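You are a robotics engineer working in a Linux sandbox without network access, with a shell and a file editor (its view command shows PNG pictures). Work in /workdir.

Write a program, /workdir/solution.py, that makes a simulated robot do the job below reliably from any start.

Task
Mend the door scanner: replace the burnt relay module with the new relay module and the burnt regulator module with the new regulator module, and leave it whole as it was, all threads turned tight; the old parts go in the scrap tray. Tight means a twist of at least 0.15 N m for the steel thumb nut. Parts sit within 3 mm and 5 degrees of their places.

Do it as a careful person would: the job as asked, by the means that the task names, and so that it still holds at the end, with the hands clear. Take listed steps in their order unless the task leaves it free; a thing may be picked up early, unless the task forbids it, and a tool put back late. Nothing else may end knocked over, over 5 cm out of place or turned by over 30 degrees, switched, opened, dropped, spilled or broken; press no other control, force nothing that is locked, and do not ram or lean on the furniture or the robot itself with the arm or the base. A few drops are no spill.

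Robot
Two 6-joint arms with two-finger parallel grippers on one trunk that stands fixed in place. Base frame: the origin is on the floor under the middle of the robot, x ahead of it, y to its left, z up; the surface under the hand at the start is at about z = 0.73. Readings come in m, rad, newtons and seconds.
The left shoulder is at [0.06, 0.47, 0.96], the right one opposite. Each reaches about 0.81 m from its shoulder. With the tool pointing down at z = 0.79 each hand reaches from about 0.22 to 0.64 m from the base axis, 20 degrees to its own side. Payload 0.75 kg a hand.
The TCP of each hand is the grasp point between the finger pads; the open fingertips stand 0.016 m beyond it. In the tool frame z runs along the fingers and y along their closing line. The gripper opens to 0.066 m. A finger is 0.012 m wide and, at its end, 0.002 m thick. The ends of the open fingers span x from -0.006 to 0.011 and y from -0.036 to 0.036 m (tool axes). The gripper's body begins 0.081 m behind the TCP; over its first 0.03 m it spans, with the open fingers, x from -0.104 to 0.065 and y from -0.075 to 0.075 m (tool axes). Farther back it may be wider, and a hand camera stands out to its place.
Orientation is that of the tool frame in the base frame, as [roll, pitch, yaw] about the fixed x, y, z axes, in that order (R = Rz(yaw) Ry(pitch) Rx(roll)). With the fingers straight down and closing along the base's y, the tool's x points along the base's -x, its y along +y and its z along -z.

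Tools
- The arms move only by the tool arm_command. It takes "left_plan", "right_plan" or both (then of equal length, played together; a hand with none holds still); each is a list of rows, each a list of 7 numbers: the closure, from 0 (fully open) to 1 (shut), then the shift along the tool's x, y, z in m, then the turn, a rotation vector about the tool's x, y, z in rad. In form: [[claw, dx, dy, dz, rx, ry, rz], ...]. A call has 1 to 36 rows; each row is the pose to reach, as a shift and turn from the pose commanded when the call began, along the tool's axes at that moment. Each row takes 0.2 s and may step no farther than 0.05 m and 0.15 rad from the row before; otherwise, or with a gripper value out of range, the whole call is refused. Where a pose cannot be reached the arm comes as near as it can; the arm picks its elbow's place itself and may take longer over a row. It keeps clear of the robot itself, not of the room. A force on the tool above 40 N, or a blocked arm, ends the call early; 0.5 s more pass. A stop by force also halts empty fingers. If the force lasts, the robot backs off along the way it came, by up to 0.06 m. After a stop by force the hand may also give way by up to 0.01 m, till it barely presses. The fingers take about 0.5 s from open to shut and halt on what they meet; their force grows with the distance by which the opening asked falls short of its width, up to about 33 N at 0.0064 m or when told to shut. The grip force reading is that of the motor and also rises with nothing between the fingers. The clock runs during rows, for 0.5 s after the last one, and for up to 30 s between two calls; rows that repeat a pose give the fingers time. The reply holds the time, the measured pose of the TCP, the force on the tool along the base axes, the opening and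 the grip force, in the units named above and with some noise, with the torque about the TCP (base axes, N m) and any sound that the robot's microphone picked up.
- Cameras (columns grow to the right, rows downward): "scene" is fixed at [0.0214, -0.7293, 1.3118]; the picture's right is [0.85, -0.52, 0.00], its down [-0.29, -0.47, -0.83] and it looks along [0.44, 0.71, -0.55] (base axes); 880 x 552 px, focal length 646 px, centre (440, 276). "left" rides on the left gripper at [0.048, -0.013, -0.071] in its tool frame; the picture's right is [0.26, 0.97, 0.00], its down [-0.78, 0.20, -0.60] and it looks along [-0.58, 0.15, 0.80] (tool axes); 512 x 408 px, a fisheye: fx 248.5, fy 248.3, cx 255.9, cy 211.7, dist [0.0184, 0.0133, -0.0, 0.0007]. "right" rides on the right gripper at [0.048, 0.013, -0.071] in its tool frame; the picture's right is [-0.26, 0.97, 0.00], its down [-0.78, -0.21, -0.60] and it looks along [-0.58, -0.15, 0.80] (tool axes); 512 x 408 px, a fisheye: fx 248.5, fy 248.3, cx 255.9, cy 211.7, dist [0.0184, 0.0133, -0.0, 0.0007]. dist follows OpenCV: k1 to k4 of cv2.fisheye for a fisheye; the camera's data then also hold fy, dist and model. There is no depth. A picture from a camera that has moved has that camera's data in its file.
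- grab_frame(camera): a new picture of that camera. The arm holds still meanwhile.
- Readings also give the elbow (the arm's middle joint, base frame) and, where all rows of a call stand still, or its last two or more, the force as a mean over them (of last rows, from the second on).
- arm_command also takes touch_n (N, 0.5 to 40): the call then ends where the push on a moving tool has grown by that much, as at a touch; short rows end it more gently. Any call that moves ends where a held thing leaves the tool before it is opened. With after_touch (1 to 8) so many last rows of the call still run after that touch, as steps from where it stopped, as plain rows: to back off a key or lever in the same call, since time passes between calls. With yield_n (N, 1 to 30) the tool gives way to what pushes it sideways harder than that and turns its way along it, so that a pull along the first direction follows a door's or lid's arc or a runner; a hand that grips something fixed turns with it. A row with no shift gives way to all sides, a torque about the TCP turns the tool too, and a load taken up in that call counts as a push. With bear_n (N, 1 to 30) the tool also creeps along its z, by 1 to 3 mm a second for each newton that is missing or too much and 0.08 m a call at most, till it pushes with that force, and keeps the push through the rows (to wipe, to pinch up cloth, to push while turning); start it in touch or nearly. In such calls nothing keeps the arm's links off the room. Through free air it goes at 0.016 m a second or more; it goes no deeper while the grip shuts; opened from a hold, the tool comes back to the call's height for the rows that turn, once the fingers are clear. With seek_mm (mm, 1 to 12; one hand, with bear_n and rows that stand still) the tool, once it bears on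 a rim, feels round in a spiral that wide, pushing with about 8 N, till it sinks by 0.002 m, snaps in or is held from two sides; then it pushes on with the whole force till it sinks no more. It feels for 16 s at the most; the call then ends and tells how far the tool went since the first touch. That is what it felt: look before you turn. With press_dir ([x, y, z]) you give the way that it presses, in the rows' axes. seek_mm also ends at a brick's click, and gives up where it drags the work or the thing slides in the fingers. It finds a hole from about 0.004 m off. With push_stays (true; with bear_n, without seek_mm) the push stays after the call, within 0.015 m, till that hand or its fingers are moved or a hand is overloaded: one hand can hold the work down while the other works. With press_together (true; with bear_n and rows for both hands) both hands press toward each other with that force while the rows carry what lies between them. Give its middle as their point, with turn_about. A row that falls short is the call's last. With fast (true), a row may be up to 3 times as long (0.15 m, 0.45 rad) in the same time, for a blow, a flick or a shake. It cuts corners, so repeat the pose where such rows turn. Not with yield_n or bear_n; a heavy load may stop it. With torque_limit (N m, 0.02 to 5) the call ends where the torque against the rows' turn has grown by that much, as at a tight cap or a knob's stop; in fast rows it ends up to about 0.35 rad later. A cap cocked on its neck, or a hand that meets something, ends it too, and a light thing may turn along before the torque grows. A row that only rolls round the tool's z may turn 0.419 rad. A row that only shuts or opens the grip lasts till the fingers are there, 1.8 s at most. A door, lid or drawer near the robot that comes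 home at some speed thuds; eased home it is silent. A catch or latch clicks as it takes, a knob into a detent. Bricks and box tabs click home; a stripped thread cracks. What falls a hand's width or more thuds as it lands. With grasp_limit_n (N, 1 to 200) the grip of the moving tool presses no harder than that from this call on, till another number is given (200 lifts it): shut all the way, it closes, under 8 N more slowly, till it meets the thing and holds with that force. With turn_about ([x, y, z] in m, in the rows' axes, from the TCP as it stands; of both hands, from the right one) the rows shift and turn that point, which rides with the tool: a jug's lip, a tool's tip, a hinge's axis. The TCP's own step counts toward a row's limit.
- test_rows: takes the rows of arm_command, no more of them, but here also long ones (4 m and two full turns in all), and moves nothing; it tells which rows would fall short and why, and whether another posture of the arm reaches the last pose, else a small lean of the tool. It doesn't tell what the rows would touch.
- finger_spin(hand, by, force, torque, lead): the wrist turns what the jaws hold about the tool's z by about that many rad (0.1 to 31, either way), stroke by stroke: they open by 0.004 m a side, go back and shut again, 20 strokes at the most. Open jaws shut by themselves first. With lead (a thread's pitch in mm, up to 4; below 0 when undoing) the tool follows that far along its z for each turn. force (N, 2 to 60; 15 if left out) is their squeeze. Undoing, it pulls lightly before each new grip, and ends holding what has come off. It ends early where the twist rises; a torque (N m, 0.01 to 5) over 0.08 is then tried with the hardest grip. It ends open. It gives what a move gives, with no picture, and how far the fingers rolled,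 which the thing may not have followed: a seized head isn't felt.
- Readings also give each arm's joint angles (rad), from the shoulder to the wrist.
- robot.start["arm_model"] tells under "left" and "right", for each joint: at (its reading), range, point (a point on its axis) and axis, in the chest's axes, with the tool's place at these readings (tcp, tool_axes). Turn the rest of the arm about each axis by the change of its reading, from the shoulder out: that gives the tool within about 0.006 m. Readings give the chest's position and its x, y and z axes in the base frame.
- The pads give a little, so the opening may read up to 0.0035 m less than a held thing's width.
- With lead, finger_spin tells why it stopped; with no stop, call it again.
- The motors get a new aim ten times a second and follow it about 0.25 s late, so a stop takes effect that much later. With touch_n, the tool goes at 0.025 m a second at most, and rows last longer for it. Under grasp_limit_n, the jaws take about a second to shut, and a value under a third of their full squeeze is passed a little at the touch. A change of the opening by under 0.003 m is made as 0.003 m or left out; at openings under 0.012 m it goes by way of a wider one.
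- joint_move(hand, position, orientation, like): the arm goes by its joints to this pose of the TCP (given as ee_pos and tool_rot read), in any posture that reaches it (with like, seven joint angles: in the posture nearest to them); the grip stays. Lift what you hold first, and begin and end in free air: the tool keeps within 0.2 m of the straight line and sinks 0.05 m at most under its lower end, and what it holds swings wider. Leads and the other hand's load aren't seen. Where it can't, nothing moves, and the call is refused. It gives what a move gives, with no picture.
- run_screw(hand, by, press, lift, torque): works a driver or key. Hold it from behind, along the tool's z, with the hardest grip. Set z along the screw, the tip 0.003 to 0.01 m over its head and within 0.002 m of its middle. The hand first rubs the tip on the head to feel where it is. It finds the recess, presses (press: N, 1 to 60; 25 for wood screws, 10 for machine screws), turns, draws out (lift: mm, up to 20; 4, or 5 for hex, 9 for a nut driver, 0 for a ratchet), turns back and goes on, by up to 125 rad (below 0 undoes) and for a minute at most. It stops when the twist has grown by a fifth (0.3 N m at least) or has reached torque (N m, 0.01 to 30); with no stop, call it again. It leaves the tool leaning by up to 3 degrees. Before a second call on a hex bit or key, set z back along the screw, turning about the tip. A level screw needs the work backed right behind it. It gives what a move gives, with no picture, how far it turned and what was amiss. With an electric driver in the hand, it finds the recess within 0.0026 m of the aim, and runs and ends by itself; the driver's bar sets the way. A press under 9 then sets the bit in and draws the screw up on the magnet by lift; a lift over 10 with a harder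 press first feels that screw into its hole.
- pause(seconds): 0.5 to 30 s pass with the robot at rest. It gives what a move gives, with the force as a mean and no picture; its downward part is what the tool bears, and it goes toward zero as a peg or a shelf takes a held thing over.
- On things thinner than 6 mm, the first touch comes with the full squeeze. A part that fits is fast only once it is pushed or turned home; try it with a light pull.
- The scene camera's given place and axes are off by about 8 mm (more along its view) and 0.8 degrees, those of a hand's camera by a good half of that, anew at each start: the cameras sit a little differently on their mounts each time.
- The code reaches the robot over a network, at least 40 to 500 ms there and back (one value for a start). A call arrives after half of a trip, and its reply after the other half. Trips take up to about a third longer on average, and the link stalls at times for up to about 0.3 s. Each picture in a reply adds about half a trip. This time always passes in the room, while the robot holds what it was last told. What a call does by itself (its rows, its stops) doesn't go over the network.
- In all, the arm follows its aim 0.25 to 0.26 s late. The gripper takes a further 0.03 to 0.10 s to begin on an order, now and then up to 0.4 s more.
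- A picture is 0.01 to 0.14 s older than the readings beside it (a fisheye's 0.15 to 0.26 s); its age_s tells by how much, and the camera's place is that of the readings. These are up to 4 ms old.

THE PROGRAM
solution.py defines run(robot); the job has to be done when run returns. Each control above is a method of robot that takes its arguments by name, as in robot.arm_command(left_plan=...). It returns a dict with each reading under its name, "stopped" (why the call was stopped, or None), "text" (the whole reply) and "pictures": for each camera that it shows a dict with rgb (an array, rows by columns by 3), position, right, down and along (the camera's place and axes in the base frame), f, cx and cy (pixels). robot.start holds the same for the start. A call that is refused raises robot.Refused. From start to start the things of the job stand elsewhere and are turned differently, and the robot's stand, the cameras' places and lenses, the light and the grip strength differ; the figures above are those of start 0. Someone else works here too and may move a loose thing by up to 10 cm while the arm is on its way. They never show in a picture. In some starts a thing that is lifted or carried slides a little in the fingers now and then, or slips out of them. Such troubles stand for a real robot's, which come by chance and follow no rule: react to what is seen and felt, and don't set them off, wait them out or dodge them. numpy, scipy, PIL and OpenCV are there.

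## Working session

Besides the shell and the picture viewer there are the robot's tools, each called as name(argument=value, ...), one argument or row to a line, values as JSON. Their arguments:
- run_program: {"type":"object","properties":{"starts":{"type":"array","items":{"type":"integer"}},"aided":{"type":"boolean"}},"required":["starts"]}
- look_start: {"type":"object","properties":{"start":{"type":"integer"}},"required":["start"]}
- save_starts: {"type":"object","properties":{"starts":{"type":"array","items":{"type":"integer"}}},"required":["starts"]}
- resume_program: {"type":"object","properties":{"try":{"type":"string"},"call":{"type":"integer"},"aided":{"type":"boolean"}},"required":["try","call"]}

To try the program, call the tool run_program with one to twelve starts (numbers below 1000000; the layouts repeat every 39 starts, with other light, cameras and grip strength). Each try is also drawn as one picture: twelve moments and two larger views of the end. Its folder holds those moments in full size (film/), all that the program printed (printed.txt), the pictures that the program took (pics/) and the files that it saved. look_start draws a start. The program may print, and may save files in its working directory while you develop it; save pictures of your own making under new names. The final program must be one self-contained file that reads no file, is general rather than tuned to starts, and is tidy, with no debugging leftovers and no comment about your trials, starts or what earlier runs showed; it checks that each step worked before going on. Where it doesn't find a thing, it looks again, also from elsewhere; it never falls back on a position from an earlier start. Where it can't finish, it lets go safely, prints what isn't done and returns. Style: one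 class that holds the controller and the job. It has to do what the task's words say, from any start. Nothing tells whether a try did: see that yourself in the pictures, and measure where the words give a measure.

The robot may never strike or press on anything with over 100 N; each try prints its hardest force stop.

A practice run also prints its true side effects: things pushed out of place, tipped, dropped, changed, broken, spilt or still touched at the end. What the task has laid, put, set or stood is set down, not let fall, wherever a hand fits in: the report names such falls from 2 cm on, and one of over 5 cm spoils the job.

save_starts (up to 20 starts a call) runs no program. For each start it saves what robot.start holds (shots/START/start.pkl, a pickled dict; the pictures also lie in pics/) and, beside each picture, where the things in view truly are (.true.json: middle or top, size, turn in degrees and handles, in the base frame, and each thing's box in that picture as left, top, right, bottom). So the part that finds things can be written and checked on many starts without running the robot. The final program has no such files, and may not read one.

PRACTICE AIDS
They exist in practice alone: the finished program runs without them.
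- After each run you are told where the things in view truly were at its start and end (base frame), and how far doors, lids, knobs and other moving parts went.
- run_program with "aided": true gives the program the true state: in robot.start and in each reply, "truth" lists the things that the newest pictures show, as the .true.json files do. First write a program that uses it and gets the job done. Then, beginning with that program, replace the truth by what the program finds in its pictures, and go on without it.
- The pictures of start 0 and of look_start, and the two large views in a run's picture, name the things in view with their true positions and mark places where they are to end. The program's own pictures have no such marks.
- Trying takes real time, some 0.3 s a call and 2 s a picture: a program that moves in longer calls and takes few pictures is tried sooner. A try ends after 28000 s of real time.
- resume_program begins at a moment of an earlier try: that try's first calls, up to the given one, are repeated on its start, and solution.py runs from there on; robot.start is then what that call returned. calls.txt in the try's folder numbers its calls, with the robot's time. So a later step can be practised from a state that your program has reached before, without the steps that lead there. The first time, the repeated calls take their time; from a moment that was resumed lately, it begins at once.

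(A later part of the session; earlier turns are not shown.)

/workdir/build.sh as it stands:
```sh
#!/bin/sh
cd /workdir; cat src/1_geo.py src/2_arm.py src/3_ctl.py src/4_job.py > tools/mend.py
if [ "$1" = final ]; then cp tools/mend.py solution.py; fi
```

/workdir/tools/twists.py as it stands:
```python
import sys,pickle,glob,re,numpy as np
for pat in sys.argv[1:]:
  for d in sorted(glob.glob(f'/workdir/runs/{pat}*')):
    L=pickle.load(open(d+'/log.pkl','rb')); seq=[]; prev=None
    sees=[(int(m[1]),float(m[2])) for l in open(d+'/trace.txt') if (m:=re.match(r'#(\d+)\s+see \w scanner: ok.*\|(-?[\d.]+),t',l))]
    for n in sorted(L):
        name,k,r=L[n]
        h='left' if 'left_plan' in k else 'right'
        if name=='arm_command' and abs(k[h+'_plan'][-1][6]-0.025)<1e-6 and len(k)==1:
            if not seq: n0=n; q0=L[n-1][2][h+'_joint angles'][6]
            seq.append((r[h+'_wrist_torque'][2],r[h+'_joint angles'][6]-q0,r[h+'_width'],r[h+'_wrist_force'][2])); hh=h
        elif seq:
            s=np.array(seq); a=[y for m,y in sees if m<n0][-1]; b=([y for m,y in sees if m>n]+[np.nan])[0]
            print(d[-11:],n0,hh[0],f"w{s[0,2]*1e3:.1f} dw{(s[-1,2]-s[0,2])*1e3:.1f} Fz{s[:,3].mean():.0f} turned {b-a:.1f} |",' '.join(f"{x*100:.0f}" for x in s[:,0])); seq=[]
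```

```bash
cd /workdir && sed -n 330,640p src/4_job.py
```

```text
    def line_up(self, hand, thing, mouth):
        """Bring a held thing just over a pose on the scanner."""
        for approach, height in ((self.travel, 0.02), (self.go, 0.008)):
            approach(hand, self.pose(self.scanner) @ raised(mouth, height) @ inverse(thing.local))
            self.review(hand, thing, 0.001)

    def hover(self, hand, thing, goal):
        """Hold a thing where a turn of the shoulder alone would lower it to a goal."""
        slant = forward(hand.arm, hand.angles)[1][:3, 1]
        self.settle(hand, moved(goal, 0.002 * slant / slant[2]) @ inverse(thing.local), near=0.0005, point=thing.local[:3, 3])

    def slip_on(self, hand, thing, seat):
        """Feel a held thing onto the studs, lifting it between tries."""
        mouth = raised(seat, thing.mouth)
        ends = np.array([(0, -1, 0), (0, 1, 0)]) * 0.8 * thing.solids[0, 5]
        self.line_up(hand, thing, mouth)
        for aside in spiral(12, 0.0007):
            goal = moved(self.pose(self.scanner) @ mouth, aside)
            self.hover(hand, thing, goal)
            for depth in (0.0045, 0.008):
                self.sink(hand, self.pose(thing)[2, 3] - goal[2, 3] + depth)
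                sunk = mouth[2, 3] - apply(self.review(hand, thing), ends)[:, 2]
                if sunk.min() > 0.002:
                    return
                if sunk.mean() < 0.001:
                    break
        raise RuntimeError(f"the {thing.name} doesn't go on")

    def wiggle_in(self, hand, thing):
        """Rub a held module lightly over its sockets till it sinks into them."""
        mouth = raised(thing.seat, thing.mouth)
        self.line_up(hand, thing, mouth)
        for shift in spiral(6, 0.001):
            goal = moved(self.pose(self.scanner) @ mouth, shift)
            self.hover(hand, thing, goal)
            self.sink(hand, 0.005)
            for aside in spiral(10, 0.0012):
                self.go(hand, moved(goal, aside - 0.003 * UP) @ inverse(thing.local), free=False, lift=-6)
                if self.pose(thing)[2, 3] < goal[2, 3] - 0.003:
                    break
            if self.review(hand, thing, 0.001)[2, 3] < mouth[2, 3] - 0.002:
                return
        raise RuntimeError(f"the {thing.name} doesn't go in")

    # The steps of the job

    def carry_scanner(self, place):
        if np.linalg.norm(difference(place, self.pose(self.scanner)) * [1, 1, 1, 0, 0, 0.1]) > 0.006:
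            plan = self.plan(self.scanner, [(0, place)], self.hands, grasps_of(self.scanner.pinches, LEAN))
            if plan is None:
                raise RuntimeError("the scanner is out of reach")
            self.move(self.scanner, plan)

    def bring_scanner(self):
        self.carry_scanner(self.work_place)

    def return_scanner(self):
        if self.scanner.home is not None:
            self.carry_scanner(self.scanner.home)

    def on_nut(self, hand, nut, roll, rise=0.0):
        return self.upright(hand, apply(self.pose(nut), NUT_GRASP[:3, 3] + rise * UP), roll)

    def grip_nut(self, hand, nut, roll, squeeze):
        """Take a new hold of a nut on its stud, with the wrist at this roll."""
        if hand.opening == 0:
            self.grip(hand, 0.036)
        self.go(hand, self.on_nut(hand, nut, roll))
        self.confirm(self.look(hand), nut)
        self.settle(hand, self.on_nut(hand, nut, roll), near=0.0008)
        self.grip(hand, 0, squeeze)
        if not -0.004 < hand.width - nut.pinches[0].width < 0.001:
            self.lose(nut)
            raise RuntimeError(f"the fingers missed the {nut.name}")

    def turn_nut(self, hand, nut, roll, **options):
        """Roll the wrist to this angle with the nut, following its thread."""
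        start = hand.angles[5]
        reply = self.go(hand, self.on_nut(hand, nut, roll, (start - roll) * PITCH / (2 * np.pi)), free=False, **options)
        height = nut.local[2, 3] + (start - hand.angles[5]) * PITCH / (2 * np.pi)
        nut.local = raised(nut.seat, np.clip(height - nut.seat[2, 3], 0, THREAD))
        return reply

    def come_to_nut(self, hand, nut, roll):
        self.make_way_for(hand)
        hand.opening = 0.04
        self.travel(hand, self.on_nut(hand, nut, roll, 0.03))
        self.confirm(self.look(hand), nut)
        self.settle(hand, self.on_nut(hand, nut, roll, 0.014), near=0.0015)

    def take_off_nut(self, nut):
        if nut.parent is None:
            return
        hand, places = self.hand_for(nut), self.free_places(nut)
        if not places:
            raise RuntimeError(f"no room on the board for the {nut.name}")
        place = self.upright(hand, min(places, key=first_of)[1][:3, 3], 0) @ frame(axes=DOWN)
        self.come_to_nut(hand, nut, ROLL)
        self.grip_nut(hand, nut, ROLL, FIRM)
        self.turn_nut(hand, nut, ROLL - 0.8, sweep=0.06)
        self.turn_nut(hand, nut, -ROLL)
        while nut.local[2, 3] < nut.seat[2, 3] + THREAD - 0.1 * PITCH:
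            self.grip_nut(hand, nut, ROLL, LIGHT)
            self.turn_nut(hand, nut, -ROLL)
        self.grip_nut(hand, nut, ROLL, FIRM)
        self.turn_nut(hand, nut, 0)
        on_stud, gripped = nut.local, self.pose(hand)
        self.take(hand, nut, NUT_GRASP, place)
        self.go(hand, raised(gripped, 0.02), pace=0.004, free=False)
        if not self.scanner_is_down(hand):
            self.go(hand, gripped, pace=0.004, free=False)
            self.attach(nut, self.scanner, raised(on_stud, -PITCH))
            raise RuntimeError(f"the {nut.name} is still on its thread")
        self.set_down(hand, nut, place)

    def take_off(self, thing):
        while thing.parent is not None:
            self.put_aside(thing)

    def leaning(self, hand, point):
        """A grasp across the scanner that leans to the hand's own side and so leaves room for the other hand."""
        return frame(point, turn(hand.side * np.pi / 2 * UP) @ turn((0, LEAN, 0)) @ DOWN)

    def hold_down(self, hand, y):
        """Press the back plate on the board with the fingertips, on both sides of its circuit board."""
        touch = self.leaning(hand, (0, y, 0.0083))
        self.make_way_for(hand)
        hand.opening = 0.057
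        self.travel(hand, raised(self.pose(self.scanner) @ touch, 0.04))
        self.confirm(self.look(hand), self.scanner)
        self.settle(hand, raised(self.pose(self.scanner) @ touch, 0.004), near=0.001)
        for force in (0, 8, 16):
            self.go(hand, raised(self.pose(self.scanner) @ touch, -0.002), pace=0.003, free=False, lift=-force)

    def pull(self, hand, thing, goal):
        """Draw a module out of its sockets while the other hand holds the scanner down."""
        holder, top = self.other_hand(hand), thing.pinches[0]
        self.hold_down(holder, thing.seat[1, 3] + 0.058 * holder.side)
        grasp = self.leaning(hand, top.pose[:3, 3] - 0.0027 * UP)
        self.pick(thing, SimpleNamespace(hand=hand, grasp=grasp, width=top.width, opening=top.width + 0.02))
        gripped = self.pose(hand)
        self.sounds = ""
        for force in range(0, 16, 2):
            self.go(hand, raised(gripped, 0.004), free=False, lift=force)
            if "pop" in self.sounds or self.pose(hand)[2, 3] > gripped[2, 3] + 0.006:
                break
        self.take(hand, thing, grasp, goal)
        self.go(hand, raised(gripped, 0.025), pace=0.008, free=False)
        if not self.scanner_is_down(hand):
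            self.go(hand, gripped, pace=0.005, free=False)
            self.attach(thing, self.scanner, thing.seat)
            raise RuntimeError(f"the {thing.name} doesn't come out")

    def scrap(self, thing, offset):
        hand = self.hand_near(self.pose(self.tray)[:3, 3])
        if thing.parent is not self.tray:
            self.check_on(hand, self.tray)
        places = [self.pose(self.tray) @ standing((0, offset), yaw, 0.004) for yaw in np.arange(4) * np.pi / 2]
        if thing.parent is self.scanner:
            self.pull(hand, thing, places[0])
            self.set_down(hand, thing, places[0])
            self.make_way_for(hand)
        elif thing.parent is None:
            self.move(thing, self.plan_or_shift(thing, places, self.hands, grasps_of(thing.pinches, np.pi)))
        if thing.parent is not self.tray:
            raise RuntimeError(f"the {thing.name} isn't in the tray")

    def fetch_for_seat(self, thing, hands, grasps, yaws=(0,)):
        """Take up a part with a hand that can seat it, after a look at the scanner, which the part may then hide."""
        seat = self.pose(self.scanner) @ thing.seat
        plan = self.plan_or_shift(thing, [moved(seat, np.zeros(3), yaw * UP) for yaw in yaws], hands, grasps)
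        self.check_on(plan.hand, self.scanner)
        self.fetch(thing, plan)
        return plan.hand

    def plug_in(self, thing):
        hand = self.fetch_for_seat(thing, self.hands, grasps_of(thing.pinches[:1], LEAN))
        self.sounds = ""
        self.wiggle_in(hand, thing)
        goal = self.pose(self.scanner) @ thing.seat @ inverse(thing.local)
        for force in range(8, 30, 4):
            snapped = "snap" in self.sounds
            self.go(hand, raised(goal, -0.001), free=False, lift=-force)
            if snapped:
                break
        self.go(hand, goal, free=False)
        if "snap" not in self.sounds:
            raise RuntimeError(f"the {thing.name} didn't snap in")
        self.release(hand, thing, self.scanner, thing.seat)

    def put_on(self, thing):
        hand = self.fetch_for_seat(thing, self.hands, grasps_of(thing.pinches[:1], LEAN))
        self.slip_on(hand, thing, thing.seat)
        self.go(hand, raised(self.pose(self.scanner) @ thing.seat, -0.001) @ inverse(thing.local), pace=0.005, free=False)
        if self.review(hand, thing)[2, 3] > thing.seat[2, 3] + 0.003:
            raise RuntimeError(f"the {thing.name} sticks on the studs")
        self.release(hand, thing, self.scanner, thing.seat)

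    def start_nut(self, hand, nut):
        """Bring a nut from the board, feel it onto its stud and give it its first turn."""
        self.attach(nut, None, standing(self.pose(nut)[:3, 3], 0, self.pose(nut)[2, 3]), 0.001 * (FLAT + np.eye(6)[2]))
        self.fetch_for_seat(nut, [hand], grasps_of(nut.pinches, 0), yaws=(0, 2, 4))
        stud = (self.pose(self.scanner) @ nut.seat)[:3, 3]
        self.slip_on(hand, nut, inverse(self.pose(self.scanner)) @ frame(stud, (self.upright(hand, stud, -ROLL) @ nut.local)[:3, :3]))
        self.attach(nut, self.scanner, raised(nut.seat, THREAD))
        self.go(hand, self.on_nut(hand, nut, -ROLL, -0.001), free=False)
        self.turn_nut(hand, nut, ROLL, lift=-2)

    def screw_on(self, nut):
        hand = self.hand_for(nut)
        if nut.parent is None:
            self.start_nut(hand, nut)
        else:
            self.come_to_nut(hand, nut, -ROLL)
        while nut.local[2, 3] > nut.seat[2, 3] + 1.1 * PITCH:
            self.grip_nut(hand, nut, -ROLL, LIGHT)
            self.turn_nut(hand, nut, ROLL)
        self.tighten(hand, nut)
        self.grip(hand, 0.04)
        self.go(hand, raised(self.pose(hand), 0.03))

    def tighten(self, hand, nut):
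        """Turn a nut slowly till it bears, and on in small steps till the twist is well over tight, friction apart."""
        for _ in range(4):
            self.grip_nut(hand, nut, -ROLL, FIRM)
            if self.turn_nut(hand, nut, ROLL, sweep=0.12, torque_limit=0.12)["stopped"]:
                break
        self.grip_nut(hand, nut, -1, FIRM)
        self.turn_nut(hand, nut, hand.angles[5], lift=-4)
        twists = []
        for _ in range(40):
            self.send(hand, [hand.command @ frame(axes=turn(0.025 * UP))] * 2)
            twists.append(hand.torque[2])
            if sum(twists[-3:]) / 3 > 2 * TIGHT or sum(twists[-8:]) / 8 > 1.7 * TIGHT:
                return
        raise RuntimeError(f"the {nut.name} doesn't get tight")

    def steps(self):
        things = self.things
        nuts = [things["left nut"], things["right nut"]]
        yield "find the scanner and the tray", self.survey
        yield "bring the scanner within reach", self.bring_scanner
        for hand in self.hands:
            yield f"calibrate the {hand.name} arm", self.calibrate, hand
        for nut in nuts:
            yield f"take off the {nut.name}", self.take_off_nut, nut
        for name in STACK:
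            yield f"take off the {name}", self.take_off, things[name]
        for name, offset in (("relay", 0.033), ("regulator", -0.033)):
            yield f"put the burnt {name} in the tray", self.scrap, things[f"burnt {name}"], offset
            yield f"plug in the new {name}", self.plug_in, things[f"new {name}"]
        for name in reversed(STACK):
            yield f"put the {name} back", self.put_on, things[name]
        for nut in nuts:
            yield f"screw the {nut.name} tight", self.screw_on, nut
        yield "put the scanner back in its place", self.return_scanner

    def free_hands(self):
        """Set down what the hands hold and take them out of the way."""
        for hand in sorted((each for each in self.hands if not each.resting), key=lambda each: each.opening):
            thing, refuge, hand.refuge = self.held(hand), hand.refuge, None
            if thing and hand.width > EMPTY and refuge is not None:
                self.set_down(hand, thing, refuge)
            elif thing:
                self.lose(thing)
            self.grip(hand, hand.opening or hand.width + 0.018)
            self.go(hand, backed(self.pose(hand), 0.02), pace=0.01)
        for hand in self.hands:
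            self.rest(hand)
            self.reset_command(hand)

    def attempt(self, step, *arguments):
        """Do a step, with all things in order first; after trouble, free the hands and begin it again."""
        for self.setbacks in range(8):
            try:
                if self.setbacks:
                    self.free_hands()
                if self.work_place is not None and step != self.free_hands:
                    self.patrol()
                    self.tidy()
                step(*arguments)
                return True
            except (RuntimeError, self.robot.Refused) as trouble:
                print(f"Trouble: {trouble}")
        return False

    def mend(self):
        steps = list(self.steps())
        while steps and self.attempt(*steps[0][1:]):
            steps.pop(0)
        self.attempt(self.free_hands)
        print("Not done: " + "; ".join(step[0] for step in steps) if steps else "The scanner is mended.")


def run(robot):
    Mender(robot).mend()
```

```bash
cd /workdir && ./build.sh && awk 'length>120{print FILENAME":"FNR": "length}' src/*.py | wc -l && awk 'length>120{print FILENAME":"FNR": "$0}' src/*.py; cat tools/ed.py; cat tools/devrun.py | head -150; which pyflakes flake8 pylint; ./py -c "import pyflakes" 
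```

```text
31
src/1_geo.py:162:         near, far = crossings(solids, pose, points[np.linalg.norm(np.cross(points - pose[:3, 3], way), axis=1) < size], way[None])
src/1_geo.py:380:     without, expected, seen = (unit((each - each.mean(0)).ravel()) for each in (*tones, sample(view.tones, pixels[None])[0]))
src/1_geo.py:408:     tones = sample(cv2.GaussianBlur(view.tones, (0, 0), 0.3 * view.lens["f"] * cell / (view.pose[2, 3] - height)), pixels)
src/2_arm.py:11: FINGER_HULLS = [MM * np.array([(5.7, 0, 0.7), (5.7, 2, 0.7), (-5.3, 0, 0.7), (-28, 6, -66), (16, 23, -51), (16, 4, -51)]),
src/2_arm.py:106:     """How badly these poses suit an arm: without end if they are too far or too near, or the wrist can't bend to them."""
src/2_arm.py:113:     return np.where((reach < 0.582) & (room > 0.22) & (bend.imag < 0.05) & (np.abs(bend.real - 0.23) < 0.73), cost, np.inf)
src/2_arm.py:117:     """Cost, width and pose of each way to put the fingers on these pinches, leaning about their line by up to so much."""
src/2_arm.py:119:     return [(0.3 * (each is not pinches[0]), each.width, each.pose @ frame(axes=turn(flip * UP) @ turn((0, by, 0))) @ each.depth)
src/2_arm.py:151:     return SimpleNamespace(pose=frame(MM * np.array(middle), turn(twist) @ DOWN), width=MM * width, depth=frame(MM * depth * UP))
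src/2_arm.py:158:     return part(solids, [top, pinch((0, 0, 8.8), along, ALONG), pinch((0, 0, 8.8), across, ACROSS)], (0, y, 10), 7.8, keyed=True)
src/3_ctl.py:19:             hand.skew = camera_pose(robot.start["pictures"][hand.name])[:3, 3] - (hand.reading @ MOUNTS[hand.name])[:3, 3]
src/3_ctl.py:34:         arm = SimpleNamespace(rest=signs * np.array(model["at"])[JOINTS], points=points, signs=signs, tips=chest @ tool @ TIPS,
src/3_ctl.py:152:         """Fit the edges of what rides on an item to the view, correct all that this tells of and return the share found.
src/3_ctl.py:158:         wobble = carried(pivot - true_pose(hand.arm, view.angles, hand.errors)[:3, 3]) * WOBBLE * (0.2 if self.rides(item, hand) else 1)
src/3_ctl.py:190:         """How far a part in this pose would be from resting on something: without end if it were in or under another."""
src/3_ctl.py:208:             poses = [*islice((pose for pose in poses if self.misfit(thing, pose) < 0.02), 8), last, seat, raised(seat, thing.mouth)]
src/3_ctl.py:214:         return sorted((each for each in found if not thing.mouth or self.misfit(thing, each[1]) < 0.02), key=first_of, reverse=True)
src/3_ctl.py:235:         """Whether a hand gets to a pose along its fingers, with the wrist's roll well in range and clear of the robot."""
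src/4_job.py:37:             self.attach(thing, None, standing(pose[:3, 3] + ray * (BOARD_TOP - pose[2, 3]) / ray[2], yaw_of(pose)), 0.015 * FLAT)
src/4_job.py:54:                 trials.append((np.average(scores, weights=(2, 2, 1, 1)) - 10 * self.misfit(thing, self.pose(thing)), self.beliefs()))
src/4_job.py:68:         elif thing.name.endswith("nut") and tilt_of(on_scanner) < 0.2 and np.all(np.abs(on_scanner[:3, 3]) < (0.003, 0.003, 0.009)):
src/4_job.py:137:         score, pose = self.match(self.look(hand), self.scanner, self.pose(self.scanner), [0.003, 0.003, 0.003, 0.05, 0.05, 0.04])
src/4_job.py:163:         costs = np.linalg.norm(places - self.work_place[:3, 3], axis=1) - 2 * np.minimum(room, 0.01) - 50 * np.minimum(room, 0)
src/4_job.py:176:                 taken += [bounds([(each.solids, pose)]) for _, pose in islice(self.spaces(each.solids, 0, hands, taken), 1)]
src/4_job.py:201:                     options += [(each + price, number, hand, end) for each, (price, _), end in zip(costs, goals, ends) if each < np.inf]
src/4_job.py:220:             if all(crowding(pose, [fitted(number).width + 0.02], others) < 0.002 and self.reaches(hand, pose) for pose in poses):
src/4_job.py:266:         """Carry a held thing to a place, lower it till it stands and let go; if it is tilted, look how it comes to lie."""
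src/4_job.py:310:         gaps = [gap_between(self.box(thing), self.box(each)) for each in [*self.loose(), self.tray] if each is not thing]
src/4_job.py:340:         self.settle(hand, moved(goal, 0.002 * slant / slant[2]) @ inverse(thing.local), near=0.0005, point=thing.local[:3, 3])
src/4_job.py:524:         self.go(hand, raised(self.pose(self.scanner) @ thing.seat, -0.001) @ inverse(thing.local), pace=0.005, free=False)
src/4_job.py:534:         self.slip_on(hand, nut, inverse(self.pose(self.scanner)) @ frame(stud, (self.upright(hand, stud, -ROLL) @ nut.local)[:3, :3]))
def sub(path, old, new):
    path='/workdir/src/'+{'g':'1_geo.py','a':'2_arm.py','c':'3_ctl.py','j':'4_job.py'}[path]
    s=open(path).read(); assert s.count(old)==1,(path,old,s.count(old)); open(path,'w').write(s.replace(old,new))
"""dev wrapper: logs everything, allows resume"""
import numpy as np, pickle, time, traceback, copy, sys
import mend
from mend import *
np.set_printoptions(precision=1,suppress=True,linewidth=200)
class Rec:
    def __init__(s,robot,n0=0):
        s._r=robot; s.start=robot.start; s.Refused=robot.Refused; s.n=n0; s.log={n0:('start',{},s._strip(robot.start))}; s.t=robot.start.get('time_s',0); s.truth=robot.start.get('truth'); s.last=robot.start
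    def _strip(s,r):
        d=dict(r); d['pictures']={c:{k:v for k,v in p.items() if k!='rgb'} for c,p in r.get('pictures',{}).items()}; d.pop('text',None); return d
    def __getattr__(s,name):
        f=getattr(s._r,name)
        if name=='test_rows':
            def t(**k):
                r=f(**k); s.n+=1; s.log[s.n]=(name,k,s._strip(r))
                if 'short' in r['text']: print(f'   #{s.n} TEST',r['text'][:110])
                return r
            return t
        def g(**k):
            r=f(**k); s.n+=1; s.log[s.n]=(name,k,s._strip(r)); s.t=r.get('time_s',s.t)
            if name=='grab_frame' and r.get('truth') is not None: s.truth=r['truth']
            if r.get('heard'): print(f'   #{s.n} HEARD',r['heard'])
            if r.get('stopped'): print(f'   #{s.n} STOPPED',r['stopped'])
            return r
        return g
TRUE={'scanner':'scanner back plate','cover':'scanner cover','new relay':'new relay module','new regulator':'new regulator module','burnt relay':'burnt relay module','burnt regulator':'burnt regulator module','left nut':'steel thumb nut','right nut':'steel thumb nut','scrap tray':'scrap tray','clamp':'clamp','coil board':'coil'}
def P(T): return f"({T[0,3]*1e3:.1f},{T[1,3]*1e3:.1f},{(T[2,3]-BOARD_TOP)*1e3:.1f}|{np.degrees(yaw_of(T)):.1f},t{np.degrees(tilt_of(T)):.0f})"
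RES=[]
def _res(*a,f=mend.resemblance):
    r=f(*a); RES.append(r); del RES[:-4]; return r
mend.resemblance=_res
class Dev(Mender):
    depth=0
    def say(s,*a): print(f"#{s.robot.n} "+'  '*s.depth+' '.join(str(x) for x in a))
    def state(s): return pickle.dumps({k:v for k,v in s.__dict__.items() if k not in('robot','snaps','steps_log','depth','last_share','shares')})
    def look(s,hand):
        s.snaps[s.robot.n+1]=s.state()
        return super().look(hand)
    def tr(s,thing):
        if not s.robot.truth: return ''
        c=apply(s.pose(thing),np.mean(bounds([(thing.solids,np.eye(4))]),0))
        ts=[t for t in s.robot.truth if TRUE[thing.name] in t['name'] and 'centre' in t]
        if not ts: return 'T-'
        t=min(ts,key=lambda t:np.linalg.norm(np.array(t['centre'])-c))
        dy=(np.degrees(yaw_of(s.pose(thing)))-t['yaw']-90+180)%360-180
        return f"err{(c-np.array(t['centre']))*1e3} dyaw {dy:.1f} tilt {t['tilt']}"
    def learn(s,view,item,model,least,guess=None):
        before=s.pose(item); rel=inverse(view.pose)@before
        f=mend.fit; got=[]
        def spy(*a): r=f(*a); got.append(r); return r
        mend.fit=spy
        try: ok=super().learn(view,item,model,least,guess)
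        finally: mend.fit=f
        m,sh,_=got[0]; d=difference(m@before,before)
        if s.trials is not None and not hasattr(item,'arm'): s.trials.append(f"{sh or 0:.2f}")
        elif not(ok and hasattr(item,'arm')): s.say(f"see {view.hand.name[0]} {item.name}: {'ok' if ok else 'NO'} {sh if sh is None else round(sh,2)} d{d[:3]*1e3}{np.degrees(d[3:])} {P(s.pose(item))}", s.tr(item) if not hasattr(item,'arm') else '')
        return ok
    def match(s,view,thing,pose,spread):
        r=super().match(view,thing,pose,spread)
        if not s.quiet: s.say(f"match {thing.name} {r[0]:.2f} {P(r[1])}",s.tr(thing))
        return r
    quiet=False
    def guesses(s,view,thing,*a):
        s.quiet=True; t=time.process_time()
        try: r=super().guesses(view,thing,*a)
        finally: s.quiet=False
        s.say(f"guesses {thing.name} {time.process_time()-t:.1f}s",*[f"{a:.2f}{P(b)}" for a,b in r[:4]]); return r
    def inspect(s,thing,pose):
        s.say('inspect',thing.name,P(pose)); s.depth+=1; s.trials=[]
        try: r=super().inspect(thing,pose)
        finally: s.depth-=1; s.trials=None
        s.say('inspected',thing.name,not thing.lost,P(s.pose(thing)),getattr(thing.parent,'name',None),s.tr(thing)); return r
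    trials=None
    def misfit(s,thing,pose):
        r=super().misfit(thing,pose)
        if s.trials and not s.quiet:
            s.say('trial',*s.trials[-2:],*[f"r{x:.2f}" for x in RES[-2:]],f"misfit {r*1e3:.1f}",P(pose))
        return r
    def plan(s,thing,goals,hands,grasps):
        t=time.process_time(); r=super().plan(thing,goals,hands,grasps)
        s.say(f"plan {thing.name} {len(goals)} goals {time.process_time()-t:.1f}s",r and f"{r.hand.name} w{r.width*1e3:.0f} o{r.opening*1e3:.0f} grasp{r.grasp[:3,3]*1e3} at{P(s.pose(thing)@r.grasp)} goal{P(r.goal)} hand{P(r.goal@r.grasp)}"); return r
    def settle(s,hand,goal,near=0.0007,point=np.zeros(3)):
        n=s.robot.n; super().settle(hand,goal,near,point); d=difference(goal@frame(point),s.pose(hand)@frame(point))
        s.say(f"settle {hand.name[0]} {s.robot.n-n} calls miss{d[:3]*1e3}{np.degrees(d[3:])}")
    def grip(s,hand,opening,*a,**k):
        super().grip(hand,opening,*a,**k); s.say(f"grip {hand.name[0]} {opening*1e3:.0f} {a} -> {hand.width*1e3:.1f}")
    def attempt(s,step,*a):
        s.steps_log.append((s.robot.n,step.__name__,s.state()))
        s.say(f"===== STEP {len(s.steps_log)-1} {step.__name__} {[getattr(x,'name',x) for x in a]} t={s.robot.t:.0f}")
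        return super().attempt(step,*a)
def traced(name):
    def f(s,*a,**k):
        s.say(name,*[round(x,3) if isinstance(x,float) else np.round(x*1e3) if isinstance(x,np.ndarray) and x.ndim==1 else P(x) if isinstance(x,np.ndarray) and x.shape==(4,4) else getattr(x,'name','' if isinstance(x,SimpleNamespace) else x) for x in a],k or '')
        s.depth+=1
        try: return getattr(Mender,name)(s,*a,**k)
        finally: s.depth-=1
    return f
for n in 'pick set_down slip_on wiggle_in hold_down pull tighten free_hands put_aside look_over release lose'.split():
    if hasattr(Mender,n): setattr(Dev,n,traced(n))
def make_run(resume=None,step=0,stop=None,cls=Dev,snap=None):
    def run(robot):
        t0=time.process_time(); out=sys.stdout; sys.stdout=open('trace.txt','w')
        if resume:
            log=pickle.load(open(f'/workdir/runs/{resume}/steps.pkl','rb')); n0,_,st=log[step]
            if snap: n0,st=snap-1,pickle.load(open(f'/workdir/runs/{resume}/snaps.pkl','rb'))[snap]
            M=cls.__new__(cls); M.__dict__.update(pickle.loads(st)); M.robot=Rec(robot,n0); M.steps_log=log[:step]; M.__dict__.setdefault('random',np.random.default_rng(0))
            for t in M.things.values(): t.__dict__.update(PARTS[t.name])
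        else:
            M=cls.__new__(cls); M.steps_log=[]; M.snaps={}; M.__init__(Rec(robot))
        M.snaps={}; M.troubles=[]
        def pr(*a): print(*a); M.troubles.append(f'#{M.robot.n} '+' '.join(map(str,a))[:150])
        mend.print=pr
        allsteps=list(Mender.steps(M)); M.steps=lambda: allsteps[step:stop]
        st=M.state; M.state=lambda: pickle.dumps({k:v for k,v in M.__dict__.items() if k not in('robot','snaps','steps_log','depth','steps','state','troubles')})
        try: M.mend()
        except Exception: M.troubles.append(traceback.format_exc()[-700:])
        sys.stdout.flush(); sys.stdout=out; print('SUMMARY',*M.troubles,sep='\n'); print('END calls',M.robot.n,'time',M.robot.t,'cpu',time.process_time()-t0)
        pickle.dump(M.robot.log,open('log.pkl','wb')); pickle.dump(M.snaps,open('snaps.pkl','wb')); pickle.dump(M.steps_log,open('steps.pkl','wb'))
    return run

class Dropper(Dev):
    """opens the fingers in mid-travel: DROPS = {thing name: [(which carry, share of the way)]}"""
    DROPS={}
    def take(s,hand,thing,grasp,goal):
        super().take(hand,thing,grasp,goal)
        s.carries=getattr(s,'carries',{}); s.carries[thing.name]=s.carries.get(thing.name,0)+1
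        if not hasattr(s,'drops'):
            s.drops=s.choose()
            s.say('DROPS',s.drops)
        s.armed=s.drops.pop((thing.name,s.carries[thing.name]),None)
    def choose(s): return dict(s.DROPS)
    def send(s,hand,commands,**o):
        far=np.linalg.norm((commands[-1]-hand.command)[:2,3])
        if getattr(s,'armed',None) is not None and s.held(hand) and far>0.03:
            k=int(s.armed*(len(commands)-2)); s.armed=None
            rows=s.rows_for(hand,commands[:k+2]); key=hand.name+'_plan'
            for r in rows[key][k:]: r[0]=max(0,1-(hand.width+0.012)/OPEN)
            s.say('INJECT drop',s.held(hand).name,'at',P(s.pose(s.held(hand))),'row',k,'of',len(commands))
            s.read(s.robot.arm_command(**rows,**o)); hand.command=commands[k+1]; hand.resting=False
            name=s.held(hand).name; s.armed=None
            s.read(s.robot.arm_command(**s.rows_for(hand,[hand.command]*3)))
            if hand.width<EMPTY: raise RuntimeError(f"the {name} was DROPPED")
            s.say('caught again'); commands=commands[k+1:]
        return super().send(hand,commands,**o)
class RandomDropper(Dropper):
    def choose(s):
        rng=np.random.default_rng(int(abs(s.hands[0].skew).sum()*1e9)%2**31)
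        c=[(n,k) for n in('cover','coil board','clamp','left nut','right nut') for k in(1,2)]+[(n,1) for n in('burnt relay','burnt regulator','new relay','new regulator')]
        return {c[i]:round(rng.random(),2) for i in rng.permutation(len(c))[:3]}which: no pyflakes in (/usr/local/sbin:/usr/local/bin:/usr/sbin:/usr/bin:/sbin:/bin)
which: no flake8 in (/usr/local/sbin:/usr/local/bin:/usr/sbin:/usr/bin:/sbin:/bin)
which: no pylint in (/usr/local/sbin:/usr/local/bin:/usr/sbin:/usr/bin:/sbin:/bin)
Traceback (most recent call last):
  File "<string>", line 1, in <module>
    import pyflakes
ModuleNotFoundError: No module named 'pyflakes'
```

```bash
cd /workdir && ./py tools/twists.py 049 2>&1 | tail -30; ls runs | tail -15; cat runs/049_start93/printed.txt | tail -20; ls runs/049_start93
```

```text
049_start79 724 l w21.6 dw-0.4 Fz7 turned -0.4 | 12 17 18 14 16 7 13 12 18 21 25 30 33 37
049_start79 822 r w21.2 dw0.0 Fz4 turned 0.5 | 13 14 20 19 26 30 40
049_start83 760 l w21.9 dw-0.8 Fz5 turned -0.3 | 15 21 23 16 15 21 18 14 7 9 3 5 10 17 19 27 25 34 28 30
049_start83 876 r w21.9 dw-0.8 Fz5 turned 0.1 | 17 12 14 12 12 12 5 1 5 13 12 19 22 26 32 28 31
049_start84 700 l w21.5 dw-0.4 Fz-1 turned -0.7 | 6 13 5 6 6 8 14 15 22 24 30 30 34
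049_start84 796 r w21.5 dw-0.4 Fz3 turned -0.1 | 9 4 11 10 18 17 19 23 22 27 25 34 28 31
049_start85 812 l w21.1 dw0.0 Fz6 turned 0.1 | 5 12 17 23 25 20 33 33 33
049_start85 919 r w20.9 dw0.2 Fz2 turned 0.0 | 14 18 26 27 38
049_start86 734 l w21.7 dw-0.4 Fz6 turned -0.5 | 7 15 10 16 6 3 8 4 7 12 20 18 25 32 24 31 30 36
049_start86 837 r w21.3 dw0.0 Fz5 turned 0.2 | 8 4 11 15 20 21 27 26 28 30 34
049_start87 726 l w21.4 dw-0.5 Fz5 turned -0.3 | 12 8 6 5 11 14 19 22 25 34 30 32
049_start87 826 r w21.4 dw-0.2 Fz-4 turned -1.4 | 5 7 1 3 10 13 16 23 25 27 21 28 33 34
049_start88 761 l w21.7 dw-0.5 Fz-3 turned -4.7 | 17 24 22 23 27 24 20 22 25 25 21 18 18 15 16 10 2 12 15 19 21 23 29 30 23 32 27 23
049_start88 880 r w21.5 dw-0.3 Fz5 turned -0.1 | 8 4 8 11 17 21 21 29 36 33
049_start89 834 l w21.3 dw-0.3 Fz-2 turned -1.2 | 3 0 9 6 10 19 24 18 23 18 30 29 32
049_start89 946 r w21.5 dw0.0 Fz5 turned 0.0 | 17 31 31 31
049_start90 746 l w21.8 dw-0.7 Fz0 turned -0.1 | 6 9 15 15 17 15 10 9 2 9 13 16 26 26 32 34
049_start90 878 r w21.8 dw0.0 Fz6 turned 0.0 | 15 21 27 32 29 30
049_start91 738 l w21.2 dw0.0 Fz4 turned -0.1 | 3 10 11 16 22 22 29 29 28 32 31
049_start91 846 r w21.2 dw0.0 Fz6 turned 0.3 | 11 18 21 26 25 27 29 29 29 35
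049_start92 802 l w21.8 dw-0.7 Fz0 turned 0.0 | 13 22 24 24 24 17 17 20 19 14 14 5 12 0 10 -2 10 13 19 24 27 30 27 29 36
049_start92 927 r w21.4 dw-0.3 Fz4 turned 0.3 | 5 4 8 4 12 16 16 25 25 28 31 33
049_start93 704 l w21.0 dw0.0 Fz2 turned -0.5 | 7 8 14 20 26 29 27 30 33 33
049_start93 804 r w21.0 dw0.0 Fz8 turned 0.4 | 12 18 20 19 26 27 29 32 28 34
048_start80
048_start81
048_start82
049_start79
049_start83
049_start84
049_start85
049_start86
049_start87
049_start88
049_start89
049_start90
049_start91
049_start92
049_start93
SUMMARY
#843 The scanner is mended.
END calls 843 time 1598.1 cpu 141.465353367
calls.txt
film
film.png
log.pkl
pics
printed.txt
snaps.pkl
solution.py
steps.pkl
trace.txt
```

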